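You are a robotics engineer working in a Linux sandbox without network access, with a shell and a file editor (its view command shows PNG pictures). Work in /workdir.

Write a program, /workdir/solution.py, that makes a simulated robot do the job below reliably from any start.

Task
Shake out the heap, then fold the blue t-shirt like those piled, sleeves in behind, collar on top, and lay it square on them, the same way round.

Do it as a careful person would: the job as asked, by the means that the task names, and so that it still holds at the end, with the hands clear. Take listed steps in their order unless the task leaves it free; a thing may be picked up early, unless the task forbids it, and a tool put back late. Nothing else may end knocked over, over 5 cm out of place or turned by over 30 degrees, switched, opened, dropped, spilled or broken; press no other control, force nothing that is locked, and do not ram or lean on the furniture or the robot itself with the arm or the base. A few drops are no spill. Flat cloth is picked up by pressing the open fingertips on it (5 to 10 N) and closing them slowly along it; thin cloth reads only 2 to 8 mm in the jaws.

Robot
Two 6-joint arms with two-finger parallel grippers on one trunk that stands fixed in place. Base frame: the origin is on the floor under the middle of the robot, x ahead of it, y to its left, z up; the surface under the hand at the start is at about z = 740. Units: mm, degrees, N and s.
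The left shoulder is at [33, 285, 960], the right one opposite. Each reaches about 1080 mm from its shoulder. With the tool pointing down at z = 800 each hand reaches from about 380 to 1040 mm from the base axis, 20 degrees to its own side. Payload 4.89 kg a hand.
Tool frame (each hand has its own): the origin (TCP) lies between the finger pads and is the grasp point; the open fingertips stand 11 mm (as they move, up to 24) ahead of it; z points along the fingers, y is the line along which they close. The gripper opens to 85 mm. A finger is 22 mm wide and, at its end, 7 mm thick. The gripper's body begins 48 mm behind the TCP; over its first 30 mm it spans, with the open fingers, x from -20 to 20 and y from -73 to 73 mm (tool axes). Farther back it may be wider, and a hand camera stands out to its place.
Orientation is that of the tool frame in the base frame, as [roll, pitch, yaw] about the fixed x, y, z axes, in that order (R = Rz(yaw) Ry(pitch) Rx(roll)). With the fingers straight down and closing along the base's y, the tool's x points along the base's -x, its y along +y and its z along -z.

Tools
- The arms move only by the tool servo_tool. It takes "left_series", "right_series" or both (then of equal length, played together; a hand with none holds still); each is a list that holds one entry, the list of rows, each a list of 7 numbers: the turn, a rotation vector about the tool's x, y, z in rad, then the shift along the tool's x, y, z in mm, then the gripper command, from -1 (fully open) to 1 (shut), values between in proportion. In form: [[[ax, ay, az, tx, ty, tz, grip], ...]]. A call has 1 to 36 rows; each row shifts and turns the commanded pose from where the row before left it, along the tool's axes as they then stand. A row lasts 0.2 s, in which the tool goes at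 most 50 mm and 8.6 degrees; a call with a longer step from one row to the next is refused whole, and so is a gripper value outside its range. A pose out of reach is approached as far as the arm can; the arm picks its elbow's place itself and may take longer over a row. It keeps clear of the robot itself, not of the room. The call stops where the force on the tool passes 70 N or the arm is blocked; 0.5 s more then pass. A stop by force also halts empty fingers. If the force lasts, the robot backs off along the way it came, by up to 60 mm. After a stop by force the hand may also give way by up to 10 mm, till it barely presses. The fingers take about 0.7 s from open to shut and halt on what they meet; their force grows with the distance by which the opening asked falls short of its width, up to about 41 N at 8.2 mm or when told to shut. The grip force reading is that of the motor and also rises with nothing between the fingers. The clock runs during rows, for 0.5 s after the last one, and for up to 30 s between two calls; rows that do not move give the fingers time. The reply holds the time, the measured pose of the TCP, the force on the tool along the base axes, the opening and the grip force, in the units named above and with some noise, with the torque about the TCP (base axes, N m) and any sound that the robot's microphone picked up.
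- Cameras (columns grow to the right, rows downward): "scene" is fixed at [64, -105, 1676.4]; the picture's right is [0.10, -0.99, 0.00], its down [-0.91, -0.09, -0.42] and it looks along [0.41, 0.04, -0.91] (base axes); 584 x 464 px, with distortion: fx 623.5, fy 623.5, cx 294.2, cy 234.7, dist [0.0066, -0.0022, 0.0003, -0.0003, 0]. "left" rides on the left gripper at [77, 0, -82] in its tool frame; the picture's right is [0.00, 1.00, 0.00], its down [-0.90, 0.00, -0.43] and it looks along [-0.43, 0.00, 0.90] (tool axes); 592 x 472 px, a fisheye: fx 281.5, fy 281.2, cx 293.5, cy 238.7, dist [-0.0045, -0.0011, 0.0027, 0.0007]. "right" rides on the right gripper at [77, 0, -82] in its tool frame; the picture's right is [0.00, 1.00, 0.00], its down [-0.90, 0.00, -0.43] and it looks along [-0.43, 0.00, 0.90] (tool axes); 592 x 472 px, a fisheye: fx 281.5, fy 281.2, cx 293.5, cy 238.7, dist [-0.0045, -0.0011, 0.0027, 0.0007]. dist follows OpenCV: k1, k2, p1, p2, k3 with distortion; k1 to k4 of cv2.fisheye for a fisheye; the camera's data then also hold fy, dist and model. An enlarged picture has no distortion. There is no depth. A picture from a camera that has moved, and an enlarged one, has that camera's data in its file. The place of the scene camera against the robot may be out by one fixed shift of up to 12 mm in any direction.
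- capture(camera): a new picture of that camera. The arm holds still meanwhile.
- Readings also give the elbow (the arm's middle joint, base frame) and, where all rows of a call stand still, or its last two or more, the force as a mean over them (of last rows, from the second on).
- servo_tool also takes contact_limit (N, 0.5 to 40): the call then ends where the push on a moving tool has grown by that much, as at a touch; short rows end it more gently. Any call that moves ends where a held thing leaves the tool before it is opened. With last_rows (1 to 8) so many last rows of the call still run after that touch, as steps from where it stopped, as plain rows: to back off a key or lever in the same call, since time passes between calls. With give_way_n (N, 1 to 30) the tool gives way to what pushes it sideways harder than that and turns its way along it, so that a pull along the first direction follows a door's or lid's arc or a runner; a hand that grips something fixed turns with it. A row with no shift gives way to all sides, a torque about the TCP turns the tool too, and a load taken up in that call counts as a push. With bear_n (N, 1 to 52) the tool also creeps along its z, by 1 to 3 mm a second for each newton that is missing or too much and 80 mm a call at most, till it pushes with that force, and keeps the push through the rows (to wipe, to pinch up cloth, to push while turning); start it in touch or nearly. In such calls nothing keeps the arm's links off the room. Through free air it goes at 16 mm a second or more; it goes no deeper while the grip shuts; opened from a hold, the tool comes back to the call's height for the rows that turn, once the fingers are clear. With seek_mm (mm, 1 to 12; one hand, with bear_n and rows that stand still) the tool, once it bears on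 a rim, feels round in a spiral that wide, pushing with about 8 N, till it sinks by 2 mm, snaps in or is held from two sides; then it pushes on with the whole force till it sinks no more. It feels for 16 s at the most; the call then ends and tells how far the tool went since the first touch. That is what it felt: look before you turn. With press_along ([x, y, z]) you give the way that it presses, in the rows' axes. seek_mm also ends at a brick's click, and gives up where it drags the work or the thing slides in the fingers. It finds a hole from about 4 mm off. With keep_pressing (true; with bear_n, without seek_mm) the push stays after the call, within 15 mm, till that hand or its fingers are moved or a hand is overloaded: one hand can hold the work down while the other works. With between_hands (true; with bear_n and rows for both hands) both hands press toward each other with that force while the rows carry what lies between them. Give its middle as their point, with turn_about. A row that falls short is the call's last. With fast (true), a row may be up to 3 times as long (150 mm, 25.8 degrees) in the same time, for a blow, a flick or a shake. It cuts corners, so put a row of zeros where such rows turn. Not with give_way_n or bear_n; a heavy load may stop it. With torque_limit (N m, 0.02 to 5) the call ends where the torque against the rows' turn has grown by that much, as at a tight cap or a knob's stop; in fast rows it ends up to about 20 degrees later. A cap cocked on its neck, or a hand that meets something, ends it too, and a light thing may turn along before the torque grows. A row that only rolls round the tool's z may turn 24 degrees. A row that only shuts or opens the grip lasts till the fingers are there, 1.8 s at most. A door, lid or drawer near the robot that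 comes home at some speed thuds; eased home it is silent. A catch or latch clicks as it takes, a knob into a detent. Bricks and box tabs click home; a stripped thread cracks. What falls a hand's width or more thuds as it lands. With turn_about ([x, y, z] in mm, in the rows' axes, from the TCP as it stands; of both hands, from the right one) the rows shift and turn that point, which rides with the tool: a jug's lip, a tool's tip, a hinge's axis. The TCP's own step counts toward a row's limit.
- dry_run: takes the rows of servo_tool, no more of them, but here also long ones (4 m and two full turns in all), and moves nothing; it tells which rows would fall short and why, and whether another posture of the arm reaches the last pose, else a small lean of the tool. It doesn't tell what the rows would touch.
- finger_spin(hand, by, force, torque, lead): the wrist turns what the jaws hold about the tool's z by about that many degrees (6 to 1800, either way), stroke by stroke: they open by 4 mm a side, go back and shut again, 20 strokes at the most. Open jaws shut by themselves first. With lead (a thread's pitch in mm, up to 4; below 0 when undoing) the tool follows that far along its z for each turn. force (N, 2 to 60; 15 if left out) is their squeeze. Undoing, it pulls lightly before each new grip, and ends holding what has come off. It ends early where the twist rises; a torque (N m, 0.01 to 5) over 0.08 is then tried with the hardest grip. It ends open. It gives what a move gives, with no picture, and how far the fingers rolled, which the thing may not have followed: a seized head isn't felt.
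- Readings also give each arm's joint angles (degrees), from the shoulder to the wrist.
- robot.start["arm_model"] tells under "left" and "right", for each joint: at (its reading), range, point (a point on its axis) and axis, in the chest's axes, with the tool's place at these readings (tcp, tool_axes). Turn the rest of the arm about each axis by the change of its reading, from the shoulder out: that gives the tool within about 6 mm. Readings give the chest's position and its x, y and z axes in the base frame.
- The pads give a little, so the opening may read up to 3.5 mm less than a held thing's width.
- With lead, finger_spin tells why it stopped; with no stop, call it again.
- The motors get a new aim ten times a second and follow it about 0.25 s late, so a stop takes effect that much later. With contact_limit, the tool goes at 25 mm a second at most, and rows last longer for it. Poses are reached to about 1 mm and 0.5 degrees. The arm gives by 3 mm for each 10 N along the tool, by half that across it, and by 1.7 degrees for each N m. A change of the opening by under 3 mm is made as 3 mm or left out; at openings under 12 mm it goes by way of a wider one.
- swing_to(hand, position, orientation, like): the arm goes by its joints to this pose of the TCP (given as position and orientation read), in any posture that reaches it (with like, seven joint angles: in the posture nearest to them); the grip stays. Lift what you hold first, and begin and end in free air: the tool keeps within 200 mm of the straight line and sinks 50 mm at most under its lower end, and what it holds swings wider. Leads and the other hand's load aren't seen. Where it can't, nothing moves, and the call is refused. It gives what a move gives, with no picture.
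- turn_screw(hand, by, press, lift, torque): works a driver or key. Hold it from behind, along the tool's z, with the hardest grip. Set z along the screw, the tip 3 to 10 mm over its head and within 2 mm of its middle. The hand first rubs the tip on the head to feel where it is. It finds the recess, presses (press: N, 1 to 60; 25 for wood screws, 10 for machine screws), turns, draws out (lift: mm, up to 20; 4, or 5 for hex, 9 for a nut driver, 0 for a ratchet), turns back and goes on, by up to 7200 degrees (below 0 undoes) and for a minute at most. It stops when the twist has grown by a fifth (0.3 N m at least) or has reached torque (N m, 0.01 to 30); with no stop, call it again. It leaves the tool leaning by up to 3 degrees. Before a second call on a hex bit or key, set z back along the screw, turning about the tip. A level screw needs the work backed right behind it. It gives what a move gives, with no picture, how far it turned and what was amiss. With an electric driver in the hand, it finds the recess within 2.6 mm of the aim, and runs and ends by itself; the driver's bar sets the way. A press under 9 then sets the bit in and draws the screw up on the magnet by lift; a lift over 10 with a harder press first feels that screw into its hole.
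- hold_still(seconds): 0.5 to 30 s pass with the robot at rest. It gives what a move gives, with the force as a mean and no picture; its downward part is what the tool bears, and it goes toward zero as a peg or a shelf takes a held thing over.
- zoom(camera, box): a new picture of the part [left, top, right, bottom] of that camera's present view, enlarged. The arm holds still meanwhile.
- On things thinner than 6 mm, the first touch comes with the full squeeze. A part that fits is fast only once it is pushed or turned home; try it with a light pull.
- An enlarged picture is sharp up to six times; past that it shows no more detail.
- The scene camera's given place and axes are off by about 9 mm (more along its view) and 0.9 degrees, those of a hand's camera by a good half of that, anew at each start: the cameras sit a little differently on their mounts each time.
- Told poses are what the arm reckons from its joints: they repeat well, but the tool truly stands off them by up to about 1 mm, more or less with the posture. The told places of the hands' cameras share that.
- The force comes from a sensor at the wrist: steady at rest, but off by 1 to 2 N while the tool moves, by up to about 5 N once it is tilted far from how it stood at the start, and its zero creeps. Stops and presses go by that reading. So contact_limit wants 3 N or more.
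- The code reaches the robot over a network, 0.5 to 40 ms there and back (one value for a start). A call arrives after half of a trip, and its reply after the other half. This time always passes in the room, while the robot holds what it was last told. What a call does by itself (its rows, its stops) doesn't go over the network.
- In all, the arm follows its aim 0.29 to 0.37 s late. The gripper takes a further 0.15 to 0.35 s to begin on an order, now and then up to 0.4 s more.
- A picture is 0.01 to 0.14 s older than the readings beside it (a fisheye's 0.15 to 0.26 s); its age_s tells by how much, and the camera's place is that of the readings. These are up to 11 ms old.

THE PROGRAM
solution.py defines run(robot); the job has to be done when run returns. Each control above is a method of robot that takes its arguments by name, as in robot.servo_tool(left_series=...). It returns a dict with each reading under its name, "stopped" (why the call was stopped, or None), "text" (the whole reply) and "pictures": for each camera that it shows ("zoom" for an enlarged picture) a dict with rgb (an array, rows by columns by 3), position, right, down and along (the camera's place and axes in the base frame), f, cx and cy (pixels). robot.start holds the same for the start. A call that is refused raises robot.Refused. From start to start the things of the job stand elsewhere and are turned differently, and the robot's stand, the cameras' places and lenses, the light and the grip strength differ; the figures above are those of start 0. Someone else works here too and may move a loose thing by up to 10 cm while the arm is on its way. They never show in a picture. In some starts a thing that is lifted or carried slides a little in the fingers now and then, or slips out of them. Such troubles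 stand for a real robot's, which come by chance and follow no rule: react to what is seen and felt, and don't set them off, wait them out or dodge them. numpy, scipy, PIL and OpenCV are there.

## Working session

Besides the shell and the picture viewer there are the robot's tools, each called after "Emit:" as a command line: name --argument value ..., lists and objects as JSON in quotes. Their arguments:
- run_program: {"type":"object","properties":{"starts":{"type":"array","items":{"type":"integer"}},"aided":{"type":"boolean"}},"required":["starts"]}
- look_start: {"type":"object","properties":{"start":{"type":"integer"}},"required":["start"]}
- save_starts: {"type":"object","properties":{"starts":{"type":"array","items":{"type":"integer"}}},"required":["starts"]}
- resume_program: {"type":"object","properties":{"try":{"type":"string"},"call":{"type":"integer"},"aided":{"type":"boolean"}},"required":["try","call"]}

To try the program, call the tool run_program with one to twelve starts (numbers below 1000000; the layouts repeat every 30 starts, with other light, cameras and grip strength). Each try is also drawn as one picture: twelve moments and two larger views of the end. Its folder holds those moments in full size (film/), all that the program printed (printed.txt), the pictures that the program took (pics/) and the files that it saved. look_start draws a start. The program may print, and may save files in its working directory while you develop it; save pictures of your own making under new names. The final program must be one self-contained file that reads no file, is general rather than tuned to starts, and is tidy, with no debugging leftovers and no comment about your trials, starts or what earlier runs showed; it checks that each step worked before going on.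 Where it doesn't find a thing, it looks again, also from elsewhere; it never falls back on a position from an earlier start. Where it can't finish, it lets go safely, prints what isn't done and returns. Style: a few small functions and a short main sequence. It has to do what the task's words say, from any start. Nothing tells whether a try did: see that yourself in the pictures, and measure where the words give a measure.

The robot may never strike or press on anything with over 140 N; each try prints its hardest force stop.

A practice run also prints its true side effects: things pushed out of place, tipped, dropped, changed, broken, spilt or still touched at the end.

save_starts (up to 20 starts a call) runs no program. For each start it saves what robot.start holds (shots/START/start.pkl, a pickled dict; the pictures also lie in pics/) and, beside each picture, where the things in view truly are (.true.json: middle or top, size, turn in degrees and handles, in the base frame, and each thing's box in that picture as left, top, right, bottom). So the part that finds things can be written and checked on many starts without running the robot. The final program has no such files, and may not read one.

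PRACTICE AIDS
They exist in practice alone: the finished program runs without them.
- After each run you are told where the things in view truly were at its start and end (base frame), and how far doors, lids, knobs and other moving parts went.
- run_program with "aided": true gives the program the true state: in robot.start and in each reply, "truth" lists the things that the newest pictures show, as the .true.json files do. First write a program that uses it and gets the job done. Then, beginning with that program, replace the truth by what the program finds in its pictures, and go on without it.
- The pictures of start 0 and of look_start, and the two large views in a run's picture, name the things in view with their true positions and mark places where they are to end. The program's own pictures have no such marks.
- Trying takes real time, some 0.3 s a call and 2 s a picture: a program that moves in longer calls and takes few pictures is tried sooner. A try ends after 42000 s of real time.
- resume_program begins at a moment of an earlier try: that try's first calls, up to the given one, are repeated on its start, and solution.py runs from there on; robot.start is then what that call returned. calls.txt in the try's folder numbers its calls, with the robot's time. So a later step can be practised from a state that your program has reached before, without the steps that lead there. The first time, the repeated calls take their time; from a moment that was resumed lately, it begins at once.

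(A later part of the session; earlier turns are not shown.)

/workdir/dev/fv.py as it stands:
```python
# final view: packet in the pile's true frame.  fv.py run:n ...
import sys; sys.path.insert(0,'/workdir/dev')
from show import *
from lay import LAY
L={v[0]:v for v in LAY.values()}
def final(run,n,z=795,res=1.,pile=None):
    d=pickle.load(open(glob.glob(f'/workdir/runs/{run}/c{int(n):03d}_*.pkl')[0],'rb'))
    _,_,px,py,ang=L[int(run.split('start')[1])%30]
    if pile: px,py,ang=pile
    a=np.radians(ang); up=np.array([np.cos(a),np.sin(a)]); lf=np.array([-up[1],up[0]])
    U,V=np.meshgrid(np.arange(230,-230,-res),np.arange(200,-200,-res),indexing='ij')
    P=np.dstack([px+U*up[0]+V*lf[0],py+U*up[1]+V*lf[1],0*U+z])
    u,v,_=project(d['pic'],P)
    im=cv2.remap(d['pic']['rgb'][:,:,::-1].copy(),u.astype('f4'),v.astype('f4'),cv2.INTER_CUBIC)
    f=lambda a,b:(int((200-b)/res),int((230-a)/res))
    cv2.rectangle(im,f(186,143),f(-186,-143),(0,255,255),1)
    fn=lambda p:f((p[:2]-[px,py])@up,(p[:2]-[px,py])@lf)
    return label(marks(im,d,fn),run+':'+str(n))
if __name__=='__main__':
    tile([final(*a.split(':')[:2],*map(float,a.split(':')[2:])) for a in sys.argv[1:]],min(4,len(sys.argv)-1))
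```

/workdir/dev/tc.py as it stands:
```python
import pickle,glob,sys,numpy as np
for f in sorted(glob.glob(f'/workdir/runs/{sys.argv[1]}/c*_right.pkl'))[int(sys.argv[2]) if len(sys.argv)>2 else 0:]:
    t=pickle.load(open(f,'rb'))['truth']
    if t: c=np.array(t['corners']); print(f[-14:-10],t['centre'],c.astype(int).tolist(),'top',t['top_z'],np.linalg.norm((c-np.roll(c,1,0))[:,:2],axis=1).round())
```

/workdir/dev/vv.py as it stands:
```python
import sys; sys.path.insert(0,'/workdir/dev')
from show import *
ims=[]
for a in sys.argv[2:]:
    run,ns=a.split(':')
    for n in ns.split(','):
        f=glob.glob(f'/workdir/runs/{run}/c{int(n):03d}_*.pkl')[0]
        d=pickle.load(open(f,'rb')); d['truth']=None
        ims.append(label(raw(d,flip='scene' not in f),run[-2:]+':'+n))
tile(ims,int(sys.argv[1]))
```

```bash
cd /workdir; cat runs/028*/log.txt | tail -40; python dev/tc.py 028_start42; ls runs/028*; cat dev/p4_do.py
```

```text
snap pinched
#10 cap left
#11 cap right [[570, 229, 755], [485, 223, 752], [612, 187, 747], [456, 180, 751]] [536.0, 250.0, 748.0] 0.23
#12 rows 14 t=182.6 (+3.6) real 194 |l [ 473 -176 1128] F[ 0.2 -1.  -0.5] w6.8 |r [ 447 -399 1126] F[-0.4  1.6 -1. ] w8.8 
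#13 rows 18 t=186.8 (+4.2) real 222 |l [ 809 -204  832] F[-0.8 -1.8  2. ] w6.4 |r [ 794 -431  835] F[-1.2  2.1  1.5] w8.8 
snap landed
#14 cap left
#15 cap right [[827, -280, 811], [805, -367, 802], [750, -238, 800], [753, -389, 798]] [784.0, -310.0, 818.0] 0.23
#16 rows 4 t=188.7 (+1.9) real 91 |l [ 850 -208  834] F[ 0.1 -0.9  0.4] w30.4 |r [ 839 -437  827] F[-0.3  0.9  0.3] w29.6 
snap swept
#17 cap left
#18 cap right [[825, -282, 796], [810, -365, 796], [750, -238, 802], [753, -389, 800]] [849.0, -336.0, 805.0] 0.26
#19 rows 6 t=190.5 (+1.8) real 62 |l [ 859 -208  903] F[ 0.4 -0.7  0.1] w30.4 |r [ 848 -438  909] F[-0.1  1.  -0.8] w29.6 
snap risen
#20 cap left
#21 cap right [[824, -282, 795], [810, -365, 795], [749, -238, 803], [753, -389, 801]] [855.0, -335.0, 789.0] 0.27
#22 rows 4 t=192.9 (+2.4) real 65 |l [ 790 -200  831] F[ 0.   0.1 -0.2] w14.4 |r [ 769 -430  834] F[-0.3  0.4 -0.7] w13.6 
#23 rows 3 t=194.1 (+1.2) real 61 |l [ 789 -200  821] F[ 0.5 -0.6  1.6] w14.4 |r [ 769 -430  820] F[-1.9  0.7  5.7] w13.6 
press left 797.0 1.8 right 793.2 6.4
#24 rows 3 t=195.3 (+1.2) real 60 |l [ 789 -200  820] F[ 0.1 -1.3  5.1] w14.4 |r [ 769 -430  819] F[-1.4  1.4 10.7] w14.0 
press left 795.7 5.3 right 793.3 11.4
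snap pressed
#25 cap left
#26 cap right [[824, -281, 795], [810, -365, 795], [749, -238, 800], [753, -389, 796]] [856.0, -335.0, 789.0] 0.27
#27 rows 10 t=198.0 (+2.7) real 137 |l [ 821 -190  806] F[-1.8 -1.3  5.1] w83.6 |r [ 801 -433  806] F[-5.   1.1  7.9] w83.6 
snap stroked
#28 cap left
#29 cap right [[825, -281, 795], [810, -365, 795], [749, -238, 800], [754, -389, 797]] [861.0, -330.0, 789.0] 0.27
#30 rows 24 t=204.3 (+6.3) real 58 |l [ 692  455 1102] F[-0.3  0.  -0.1] w85.2 |r [ 715 -390 1118] F[ 0.1  1.2 -1.3] w85.2 
snap end
#31 cap scene
#32 cap right [[825, -281, 795], [810, -365, 795], [749, -238, 802], [754, -389, 799]] [861.0, -330.0, 789.0] 0.27
topped over 600.0 print 795 725 [-6.7 -0.3] [ -0.9 -15.3]
topped False
#33 rows 10 t=207.0 (+2.7) real 6 |r [ 716 -234 1125] F[ 0.   0.7 -0.7] w85.2 
snap turned
#34 cap right [[825, -281, 795], [810, -365, 795], [749, -238, 802], [754, -389, 799]] [861.0, -330.0, 789.0] 0.27
#35 rows 4 t=209.2 (+2.2) real 9 |r [ 807 -511  932] F[-0.2  1.1 -1. ] w85.2 
snap turned
#36 cap right [[825, -281, 795], [810, -365, 795], [749, -238, 802], [754, -389, 799]] [861.0, -330.0, 789.0] 0.27
c004 [534.0, 116.0, 751.0] [[410, 304, 748], [397, -37, 759], [663, -44, 760], [663, 298, 749]] top 780.0 [253. 341. 266. 342.]
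c011 [534.0, 113.0, 752.0] [[431, 271, 741], [398, -36, 758], [664, -41, 759], [659, 247, 772]] top 791.0 [229. 309. 266. 288.]
c015 [692.0, -318.0, 801.0] [[539, -190, 812], [544, -459, 798], [800, -450, 799], [837, -194, 789]] top 846.0 [298. 269. 256. 259.]
c018 [696.0, -319.0, 800.0] [[540, -190, 813], [544, -459, 799], [842, -441, 792], [877, -209, 790]] top 834.0 [338. 269. 299. 235.]
c021 [695.0, -319.0, 800.0] [[539, -190, 811], [544, -459, 797], [864, -437, 804], [875, -207, 790]] top 828.0 [336. 269. 321. 230.]
c026 [696.0, -319.0, 799.0] [[539, -190, 812], [544, -459, 797], [861, -440, 802], [877, -208, 799]] top 827.0 [338. 269. 318. 233.]
c029 [696.0, -319.0, 799.0] [[539, -190, 812], [544, -459, 797], [859, -447, 796], [873, -200, 799]] top 824.0 [334. 269. 315. 247.]
c032 [696.0, -319.0, 799.0] [[538, -190, 811], [544, -459, 797], [875, -435, 805], [874, -200, 798]] top 823.0 [336. 269. 332. 235.]
c034 [696.0, -319.0, 799.0] [[538, -190, 811], [544, -459, 797], [875, -435, 805], [874, -200, 798]] top 823.0 [336. 269. 332. 235.]
c036 [696.0, -319.0, 799.0] [[538, -190, 811], [544, -459, 797], [875, -435, 805], [874, -200, 798]] top 823.0 [336. 269. 332. 235.]
c004_right.pkl
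c005_left.pkl
c010_left.pkl
c011_right.pkl
c014_left.pkl
c015_right.pkl
c017_left.pkl
c018_right.pkl
c020_left.pkl
c021_right.pkl
c025_left.pkl
c026_right.pkl
c028_left.pkl
c029_right.pkl
c031_scene.pkl
c032_right.pkl
c034_right.pkl
c036_right.pkl
calls.txt
film
film.png
log.txt
pics
printed.txt
solution.py
texts.txt


# ---------------------------------------------------------------- handling

def look_poses(bench):
    """Both cameras look down on the free part of the table, each from its own end."""
    middle = (max(bench.near, 330) + bench.far) / 2 - 40
    y = bench.pile.left + 170
    return {LEFT: pose(LEFT, (min(middle, 780), bench.left - 210), TABLE + 340, -90),
            RIGHT: pose(RIGHT, (min(middle, farthest(RIGHT, y, 790)), y), TABLE + 340, 90),
            "grip": dict.fromkeys(HANDS, OPEN)}


def above(hand, xy, yaw):
    """The pose that puts this hand's camera over xy."""
    return {hand: pose(hand, xy + CAMERA * unit(yaw), TABLE + 360, yaw)}


def calibrate(arms, hand, xy):
    """Find how the camera sits on its mount: its error changes sign when the hand makes half a turn."""
    middles = []
    for yaw in (90 * SIDE[hand], -90 * SIDE[hand]):
        arms.go(above(hand, xy, yaw))
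        mask = largest(blue_parts(plan([arms.picture(hand)], TABLE + 30)) & (np.linalg.norm(GRID - xy, axis=2) < 250))
        middles.append(GRID[mask].mean(0) if mask.any() else np.full(2, np.nan))
    error = (middles[0] - middles[1]) / 2
    note("mount", hand, error)  #DBG
    if np.linalg.norm(error) < 11:
        arms.mount[hand] += arms.tool(hand)[1].inv().apply([*error, 0])


def aside(bench):
    """The right hand out of the left one's way."""
    return {RIGHT: pose(RIGHT, (max(bench.pile.centre[0], 600), bench.pile.centre[1] - 80), TABLE + 380, 0)}


def survey(arms):
    """Find table, pile and shirt from high up, and calibrate the cameras on them."""
    arms.go({h: pose(h, (540, 260 * SIDE[h]), TABLE + 460, 0) for h in HANDS} | {"grip": dict.fromkeys(HANDS, OPEN)})
    pics = [arms.picture(h) for h in HANDS]
    bench = Bench(pics)
    arms.corner = np.array([bench.far, bench.left])
    heap = Shirt(pics, bench, TABLE + 55).points.mean(0)
    arms.go(aside(bench))
    calibrate(arms, LEFT, heap)
    arms.go({LEFT: look_poses(bench)[LEFT]})
    calibrate(arms, RIGHT, bench.pile.centre)
    bench.pile = Pile(arms.picture(RIGHT), bench.pile.centre)
    arms.go(look_poses(bench))
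    return bench


def let_go(arms, hands, slide, *after, rise=4):
    """Open a little, slide off the cloth, which brushes its edge flat, and rise."""
    ends = {h: (p[:2] + slide, p[2] + rise, p[3]) for h in hands for p in [arms.pose[h]]}
    arms.go({"grip": dict.fromkeys(hands, 30.0)}, dict(arms.poses(ends), step=25),
            arms.poses({h: (xy - slide / 3, z + 80, yaw) for h, (xy, z, yaw) in ends.items()}), *after)


def touch_height(p, opening):
    """How far above a surface this pose stands when its lowest fingertip touches."""
    x, y = np.abs(attitude(p).as_matrix()[2, :2])
    return 11 * x + opening / 2 * y - tips_back(opening)


def tips_back(opening):
    """How far the fingertips have drawn back at this opening."""
    return max(opening - 12, 0) ** 2 / 410


def press(arms, aims, force):
    """Feel for the surface under each aim; gives the poses that push on it with this force."""
    rest = {h: arms.force(h)[2] for h in aims}
    aims = {h: p - [0, 0, GIVE * 6, 0, 0, 0] for h, p in aims.items()}
    for _ in range(10):
        arms.go(aims, {}, {})
        push = {h: arms.force(h)[2] - rest[h] for h in aims}
        note("press", *[f"{h} {aims[h][2]:.1f} {push[h]:.1f}" for h in aims])  #DBG
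        aims = {h: p - [0, 0, GIVE * (force - push[h]), 0, 0, 0] for h, p in aims.items()}
        if all(2.5 < f < 2 * force for f in push.values()):
            break
    return aims


def pinch(arms, spots, z=TABLE + 2, bite=BITE, inward=None, ledge=0.0, meanwhile=()):
    """Press the open fingertips on the cloth at each hand's (xy, yaw) and close them along it.

    The fingertip on the side of `inward` stays where it is, so that the cloth there is not dragged;
    the other one runs `ledge` lower, so that it takes up the edge of the lowest layer too."""
    spots = {h: (xy, level_yaw(h, xy, yaw)) for h, (xy, yaw) in spots.items()}

    def over(height):
        return arms.poses({h: (xy, z + height, yaw) for h, (xy, yaw) in spots.items()}, level=height < 60)

    def closing(p, opening):
        jaws = unit(p[3] + 90)
        jaws *= 0.65 if inward is None else np.sign(jaws @ inward)
        heel = ledge / (max(opening, 30) + 7)
        return np.r_[jaws * (bite - opening) / 2, -tips_back(opening) - heel * opening / 2, 0, jaws * np.degrees(heel)]

    for bite, height, force in ((bite, 100, 8), (min(bite + 14, 84), 30, 10), (min(bite + 24, 84), 30, 10)):
        arms.go(dict(over(height), grip=dict.fromkeys(spots, bite), **dict(meanwhile)), dict(over(14), step=70), {})
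        aims = {h: p + closing(p, bite) + [0, 0, touch_height(p, 0), 0, 0, 0] for h, p in over(0).items()}
        pressed = {h: p - closing(p, bite) for h, p in press(arms, aims, force).items()}
        arms.go(*[{h: p + closing(p, opening) for h, p in pressed.items()} | {"grip": dict.fromkeys(spots, opening)}
                  for opening in (*np.linspace(bite, 13, int(bite / 6)), 0.0)], {})
        spots = {h: spot for h, spot in spots.items() if not arms.holds(h)}
        if not spots:
            return
    raise Trouble("the pinch took no cloth")


def pinch_pair(arms, points, inward=None):
    """Pinch with both hands so that both ridges run along the line between them."""
    line = (bearing(points[LEFT] - points[RIGHT]) + 90) % 360 - 90
    at_edge = points[LEFT][1] > arms.corner[1] - 100 and abs(line - 90) > 25
    pinch(arms, {LEFT: (points[LEFT], -90 if at_edge else line - 180), RIGHT: (points[RIGHT], line)}, inward=inward)
    return Hold(arms, {LEFT: -180, RIGHT: 0})


class Hold:
    """Both hands on the cloth: the line between them is carried about as one."""

    def __init__(self, arms, yaw=None):
        left, right = arms.pose[LEFT], arms.pose[RIGHT]
        self.centre, self.z = (left + right)[:2] / 2, (left + right)[2] / 2
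        self.span, self.angle = np.linalg.norm((left - right)[:2]), (bearing(left - right) + 90) % 360 - 90
        self.arms, self.yaw = arms, yaw or {h: arms.pose[h][3] - self.angle for h in HANDS}

    def to(self, centre=None, z=None, step=90, **changes):
        """A leg to a new place."""
        vars(self).update(changes)
        self.centre = self.centre if centre is None else np.asarray(centre, float)
        self.z = self.z if z is None else z
        half = unit(self.angle) * self.span / 2
        places = {h: (self.centre + SIDE[h] * half, self.z, self.angle + self.yaw[h]) for h in HANDS}
        return dict(self.arms.poses(places), step=step)

    def go(self, *legs):
        self.arms.go(*legs)
        if not all(self.arms.holds(h) for h in HANDS):
            raise Trouble("the cloth slipped from the fingers")

    def lift(self, centre, z, angle=90):
        start, turn = np.r_[self.centre, self.z + 50], angle - self.angle
        legs = [self.to(z=self.z + 50)]
        for share in (0.33, 0.67, 1):
            place = start + (np.r_[centre, z] - start) * [share, share, min(1, 1.25 * share)]
            legs.append(self.to(place[:2], place[2], angle=angle - turn * (1 - share)))
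        return legs

    def pull(self):
        return (self.arms.force(RIGHT) - self.arms.force(LEFT))[:2] @ unit(self.angle) / 2

    def stretch(self, most):
        """Draw the hands apart until the cloth between them is taut."""
        slack = self.pull()
        while self.span < most and self.pull() - slack < TAUT:
            step = 35 if self.pull() - slack < 0.6 else 15
            self.go(self.to(self.centre - unit(self.angle) * step / 2, span=self.span + step))
            note("stretch", self.span, self.pull(), slack)  #DBG

    def shake(self):
        z = self.z
        return [self.to(z=z + rise, step=130) for rise in (110, 0, 110, 0)]


def berth(bench, span):
    """The y of a hold's middle and its span, so that it fits between the pile and the table's end."""
    first, last = bench.pile.left + 55, bench.left - 20
    span = min(span, last - first)
    return first + np.clip((last - first - span - 45) * 0.6, 0, 30) + span / 2, span


def trail(arms, bench, way):
    """Shake what the left hand holds and draw it out over the table, to the far left (way 1) or back (-1)."""
    if way > 0:
        start = max(bench.near + 170, 450), bench.pile.left + 170
        end = min(bench.far - 110, 930), bench.left - 120
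    else:
        start = min(bench.far - 130, farthest(LEFT, bench.left - 120, 815)), bench.left - 120
        end = max(bench.near + 55, 380), bench.pile.left + 70
    start, end, held = np.r_[start, TABLE + 800], np.r_[end, TABLE + 18], arms.pose[LEFT]
    course = bearing(way * (end - start))
    yaw = course - 180 * (abs(held[3] - course) > 90)

    def through(a, b, shares, yaws):
        return [arms.poses({LEFT: (p[:2], p[2], np.interp(s, (0, 1), yaws))}) for s in shares for p in [a + (b - a) * s]]

    rise = through(held[:3] + [0, 0, 60], start, (0, 0.35, 0.7, 1), (held[3], yaw))
    shake = [{LEFT: rise[-1][LEFT] - [0, 0, drop, 0, 0, 0], "step": 130} for drop in (260, 0, 260, 0, 0, 0)]
    arms.go(*rise, *shake)
    if not arms.holds(LEFT):
        raise Trouble("the cloth slipped from the fingers")
    arms.go(*through(start, end, (0.3, 0.6, 0.9, 1), (yaw, yaw)))
    let_go(arms, [LEFT], 15 * way * unit(course), {LEFT: look_poses(bench)[LEFT]} if way < 0 else {}, look_poses(bench))


def shake_heap(arms, bench, shirt):
    """Take the top of the heap in the left hand and shake it out."""
    xy = shirt.points.mean(0)
    yaw = heading(LEFT, xy)
    for height in (84, 50):
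        arms.go({LEFT: pose(LEFT, xy, TABLE + height + 100, yaw), "grip": {LEFT: 58.0}} | aside(bench),
                {LEFT: pose(LEFT, xy, TABLE + height, yaw), "step": 50}, {"grip": {LEFT: 0.0}})
        if arms.holds(LEFT):
            break
    else:
        pinch(arms, {LEFT: (xy, yaw)}, TABLE + 10)
    trail(arms, bench, 1)


def shake_by_tip(arms, bench, shirt, way):
    """Take the tip that lies farthest along `way` in the left hand and shake the shirt out by it."""
    xy = shirt.tip(LEFT, lambda p: p @ way)
    yaw = -90 if xy[1] > bench.left - 100 else (bearing(xy - shirt.points.mean(0)) + 120) % 180 - 120
    note("tip", xy, yaw)  #DBG
    pinch(arms, {LEFT: (xy, yaw)}, meanwhile=aside(bench))
    trail(arms, bench, -1)


def spread(arms, bench, hold, start, end, slant):
    """Lift what both hands hold, stretch and shake it, and lay it flat moving from x = start to x = end.

    The left hand keeps `slant` farther out than the right."""
    way, angle = np.sign(end - start), bearing([slant, 650])
    y, hold.span = berth(bench, hold.span - (30 if way > 0 else 0))
    hold.go(*hold.lift((min(start, farthest(RIGHT, bench.pile.left + 170, 930)), y), TABLE + DROP, angle))
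    hold.stretch(780)
    taut, middle = hold.span, hold.centre
    y, span = berth(bench, taut * unit(angle)[1])
    slope = min(DROP, abs(end - start) / 1.06 + 16)
    hold.go(hold.to(middle + 45 * unit(angle), span=taut - 90), *hold.shake(), hold.to(middle, span=taut),
            *hold.shake()[:2], hold.to((start, y), span=span / unit(angle)[1], step=45), hold.to(),
            hold.to(z=TABLE + slope, step=45), hold.to((end - way * 45, y), TABLE + 58, step=65),
            hold.to((end, y), TABLE + 16, step=35))
    let_go(arms, HANDS, np.array([22 * way, 0]), look_poses(bench))


def spread_by_ends(arms, bench, shirt, ways):
    """Spread the shirt by the tips that lie farthest along each hand's way; they end at the far edge."""
    ends = {h: shirt.tip(h, lambda p: p @ ways[h]) for h in HANDS}
    note("ends", ends)  #DBG
    right = min(bench.far - 112, farthest(RIGHT, bench.pile.left + 60, 965))
    left = min(bench.far - 112, farthest(LEFT, bench.left - 30, 1000), right + 130)
    end = (left + right) / 2
    spread(arms, bench, pinch_pair(arms, ends), max(end - DROP - 50, 320 + left - end), end, left - right)


def reachable(bench, points):
    return all(p is not None and bench.workable(p) and radius(h, p) < 1005 for h, p in points.items())


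def spread_by_side(arms, bench, points, slant=0, inward=None):
    """Spread the shirt by a shoulder and the hem, so that this side ends folded at the near edge."""
    note("side", points, slant)  #DBG
    end = max(bench.near + 48 + slant / 2, 350 - slant / 4)
    start = min(bench.far - 55 - slant / 2, farthest(RIGHT, bench.pile.left + 85, 990) + slant / 2, end + DROP + 30)
    spread(arms, bench, pinch_pair(arms, points, inward), start, end, slant)


def fold_far_side(arms, bench, flank, crease):
    """Turn the far side of the face-down shirt over onto its back."""
    yaw = bearing(crease[0] - crease[1])
    out, yaws = unit(yaw - 90), {LEFT: yaw - 180, RIGHT: yaw}
    points = {LEFT: flank.sleeve(), RIGHT: flank.hem_corner()}
    note("far side", points)  #DBG
    pinch(arms, {h: (points[h], yaws[h]) for h in HANDS}, inward=-out)
    start = {h: arms.pose[h] for h in HANDS}
    flap = {h: (p[:2] - crease[0]) @ out - WIDTH + ROLL for h, p in start.items()}
    arms.go(*[dict(arms.poses({h: (p[:2] - out * share * 2 * flap[h], TABLE + 15 + rise * flap[h],
                                   p[3] + share * (yaws[h] - p[3])) for h, p in start.items()}), step=40)
              for share, rise in ((0.03, 0.1), (0.25, 0.48), (0.5, 0.8), (0.8, 0.42), (1, 0))])
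    let_go(arms, HANDS, -55 * out, look_poses(bench), rise=-2)


def fold_in_half(arms, bench, strip):
    """Draw the strip within reach by its hem and turn its lower half over onto the upper."""
    up, side = strip.up, strip.widths[1] / 2 - 30
    points = {h: strip.shirt.last_cloth(strip.place(-SIDE[h] * side, strip.length - 80), -up, 17) for h in HANDS}
    note("half", points)  #DBG
    pinch(arms, {h: (p, bearing(up) - 90) for h, p in points.items()}, TABLE + 3, 46, up)
    hold, collar = Hold(arms), strip.collar
    held = (collar - hold.centre) @ up
    hang = held - LENGTH - ROLL
    limit = ARM_BASE[RIGHT][1] + np.sqrt(max(880 ** 2 - (collar[0] - side - ARM_BASE[RIGHT][0]) ** 2, 0))
    collar = collar - up * max(collar[1] - max(min(limit, 320), bench.pile.left + LENGTH + 45), 0)
    hold.go(hold.to(z=hold.z + 45, span=hold.span + 6, step=45),
            hold.to(collar - up * (LENGTH + 150), TABLE + hang, step=70), hold.to(collar - up * LENGTH, step=70), {})
    note("collar due", collar, "held", held, "hang", hang)  #DBG
    collar = Shirt([arms.picture(h) for h in HANDS], bench).collar(collar - up * 200, up)
    note("collar seen", collar)  #DBG
    end = collar - up * (LENGTH - hang - 4)
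    hold.go(hold.to(end - up * (hang - 50), TABLE + hang - 45, step=45), hold.to(end - up * 40, TABLE + 65, step=45),
            hold.to(end, TABLE + 18, step=30))
    clear = {RIGHT: pose(RIGHT, end + across(up) * side - up * 190, TABLE + 200, 20)}
    let_go(arms, HANDS, 55 * up, clear, look_poses(bench), rise=-5)


def close_look(arms, bench, xy):
    """Measure the packet at xy and the pile, each from straight above."""
    arms.go(above(RIGHT, bench.pile.centre, -90), above(LEFT, xy, -90))
    bench.pile = Pile(arms.picture(RIGHT), bench.pile.centre)
    return Strip(Shirt([arms.picture(LEFT)], bench, TABLE + 10))


def lay_on_pile(arms, bench, packet):
    """Lift the face-down packet by its collar end, all layers together, and draw it face up onto the pile."""
    pile, hem = bench.pile, 2 * packet.length + ROLL - HEM[1]
    inner, side = max(hem + 17, 60), packet.widths[0] / 2 - 24
    bite = min(inner - 6, 80)
    points = {h: packet.place(-SIDE[h] * side, inner - bite / 2) for h in HANDS}
    note("pile", pile.centre, pile.angle, pile.length, pile.width, "pins", points, "hem", hem, "bite", bite)  #DBG
    arms.go({LEFT: pose(LEFT, points[LEFT] + [40, 40], TABLE + 250, -20)})
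    pinch(arms, {h: (p, bearing(packet.up) - 90) for h, p in points.items()}, TABLE + 7, bite, -packet.up, 7.0)
    snap(arms, "pinched", HANDS)  #DBG
    hold, up = Hold(arms), unit(pile.angle)
    down, leftward = turned(packet.collar - hold.centre, -bearing(packet.up))
    angle = pile.angle + 90 - np.degrees(np.arcsin(unit(hold.angle) @ packet.up))
    fold, hang = pile.centre - up * packet.length / 2 + across(up) * leftward, packet.length - down
    start = fold - up * np.clip(fold[0] - side * up[1] - 215, 30, 70)
    end, z = fold + up * hang, pile.top + hang
    hold.go(hold.to(z=hold.z + 40, step=40, span=hold.span + 4), hold.to(hold.centre - packet.up * 170, z - 15, step=70),
            *hold.lift(start, z + 45, angle)[1:], hold.to(), hold.to())
    hold.go(hold.to(z=z - 18, step=24), hold.to(fold + up * 10, z - 24, step=28),
            hold.to(end - up * 65, pile.top + 66, step=45), hold.to(end, pile.top + 34, step=19),
            hold.to(z=pile.top + 24))
    snap(arms, "landed", HANDS)  #DBG
    spots = {h: p[:2] for h, p in arms.pose.items()}
    ends = arms.poses({h: (within(h, p[:2] + 45 * up, 1036), pile.top + 20, p[3]) for h, p in arms.pose.items()})
    arms.go({"grip": dict.fromkeys(HANDS, 30.0)},
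            dict({h: p + [0, 0, touch_height(p, 30), 0, 0, 0] for h, p in ends.items()}, step=20))
    snap(arms, "swept", HANDS)  #DBG
    arms.go(arms.poses({h: (p[:2] + up * 10, pile.top + 100, p[3]) for h, p in arms.pose.items()}), {}, {}, {}, {}, {})
    snap(arms, "risen", HANDS)  #DBG
    stroke(arms, {h: p - up * 25 for h, p in spots.items()}, up, pile.top + 10)
    snap(arms, "stroked", HANDS)  #DBG
    arms.go(arms.poses({h: (p[:2], pile.top + 100, p[3]) for h, p in arms.pose.items()}),
            hold.to(end - up * 60, pile.top + 220) | {"grip": dict.fromkeys(HANDS, OPEN)},
            {LEFT: look_poses(bench)[LEFT]}, above(RIGHT, pile.centre, -90))


def stroke(arms, points, way, z):
    """Hold the cloth down with one fingertip of each hand and smooth it along `way` with the other."""
    yaws = {h: level_yaw(h, xy + 35 * way, arms.pose[h][3]) for h, xy in points.items()}

    def over(height):
        return arms.poses({h: (xy, z + height, yaws[h]) for h, xy in points.items()}, level=height < 60)

    def opened(p, opening):
        jaws = unit(p[3] + 90) * np.sign(unit(p[3] + 90) @ way)
        return p + np.r_[jaws * (opening - 14) / 2, -tips_back(opening), 0, 0, 0]

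    arms.go(dict(over(80), grip=dict.fromkeys(points, 14.0)), dict(over(14), step=70), {})
    pressed = press(arms, {h: p + [0, 0, touch_height(p, 0), 0, 0, 0] for h, p in over(0).items()}, 6)
    snap(arms, "pressed", HANDS)  #DBG
    arms.go(*[{h: opened(p, opening) for h, p in pressed.items()} | {"grip": dict.fromkeys(points, opening)}
              for opening in np.linspace(14, 82, 9)], {})


def take_off_pile(arms, bench, shift):
    """Pinch the shirt that lies on the pile, `shift` from its middle, and draw it out over the table."""
    xy = np.maximum(bench.pile.centre + turned(shift, bench.pile.angle), [510, -np.inf])
    arms.go({RIGHT: pose(RIGHT, (max(xy[0] - 100, 480), xy[1] - 330), TABLE + 380, 0)})
    pinch(arms, {LEFT: (xy, heading(LEFT, xy))}, bench.pile.top + 4)
    trail(arms, bench, 1)


def put_down(arms, bench):
    """After trouble: lay down whatever is still held, over the free part of the table, and go back to look."""
    held = [h for h in HANDS if arms.holds(h) and arms.pose[h][2] > TABLE + 40]
    free = [h for h in HANDS if h not in held]
    if free:
        arms.go({"grip": dict.fromkeys(free, 40.0)},
                arms.poses({h: (p[:2], max(p[2], TABLE + 150), p[3]) for h in free for p in [arms.pose[h]]}))
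    if held == [LEFT]:
        arms.go(aside(bench))
        return trail(arms, bench, 1)
    if held:
        y = bench.pile.left + 130
        apart = np.linalg.norm((arms.pose[LEFT] - arms.pose[RIGHT])[:2]) if LEFT in held else np.inf
        ys = {RIGHT: y, LEFT: min(y + apart, bench.left - 100)}
        x = max(bench.near + 150, 450)
        arms.go(arms.poses({h: ((x, ys[h]), TABLE + 480, -90 * SIDE[h]) for h in HANDS}),
                arms.poses({h: ((min(x + 330, 880), ys[h]), TABLE + 20, -90 * SIDE[h]) for h in held}))
        return let_go(arms, held, np.array([15, 0]), look_poses(bench))
    arms.go(look_poses(bench))
```

```bash
cd /workdir; python dev/fv.py 028_start42:32:797 028_start42:21:797; cp out/m.png out/m1.png; python dev/vv.py 3 028_start42:14,15,17,18,20,21,25,26,28,29,32,36
```

```text
(no output)
```

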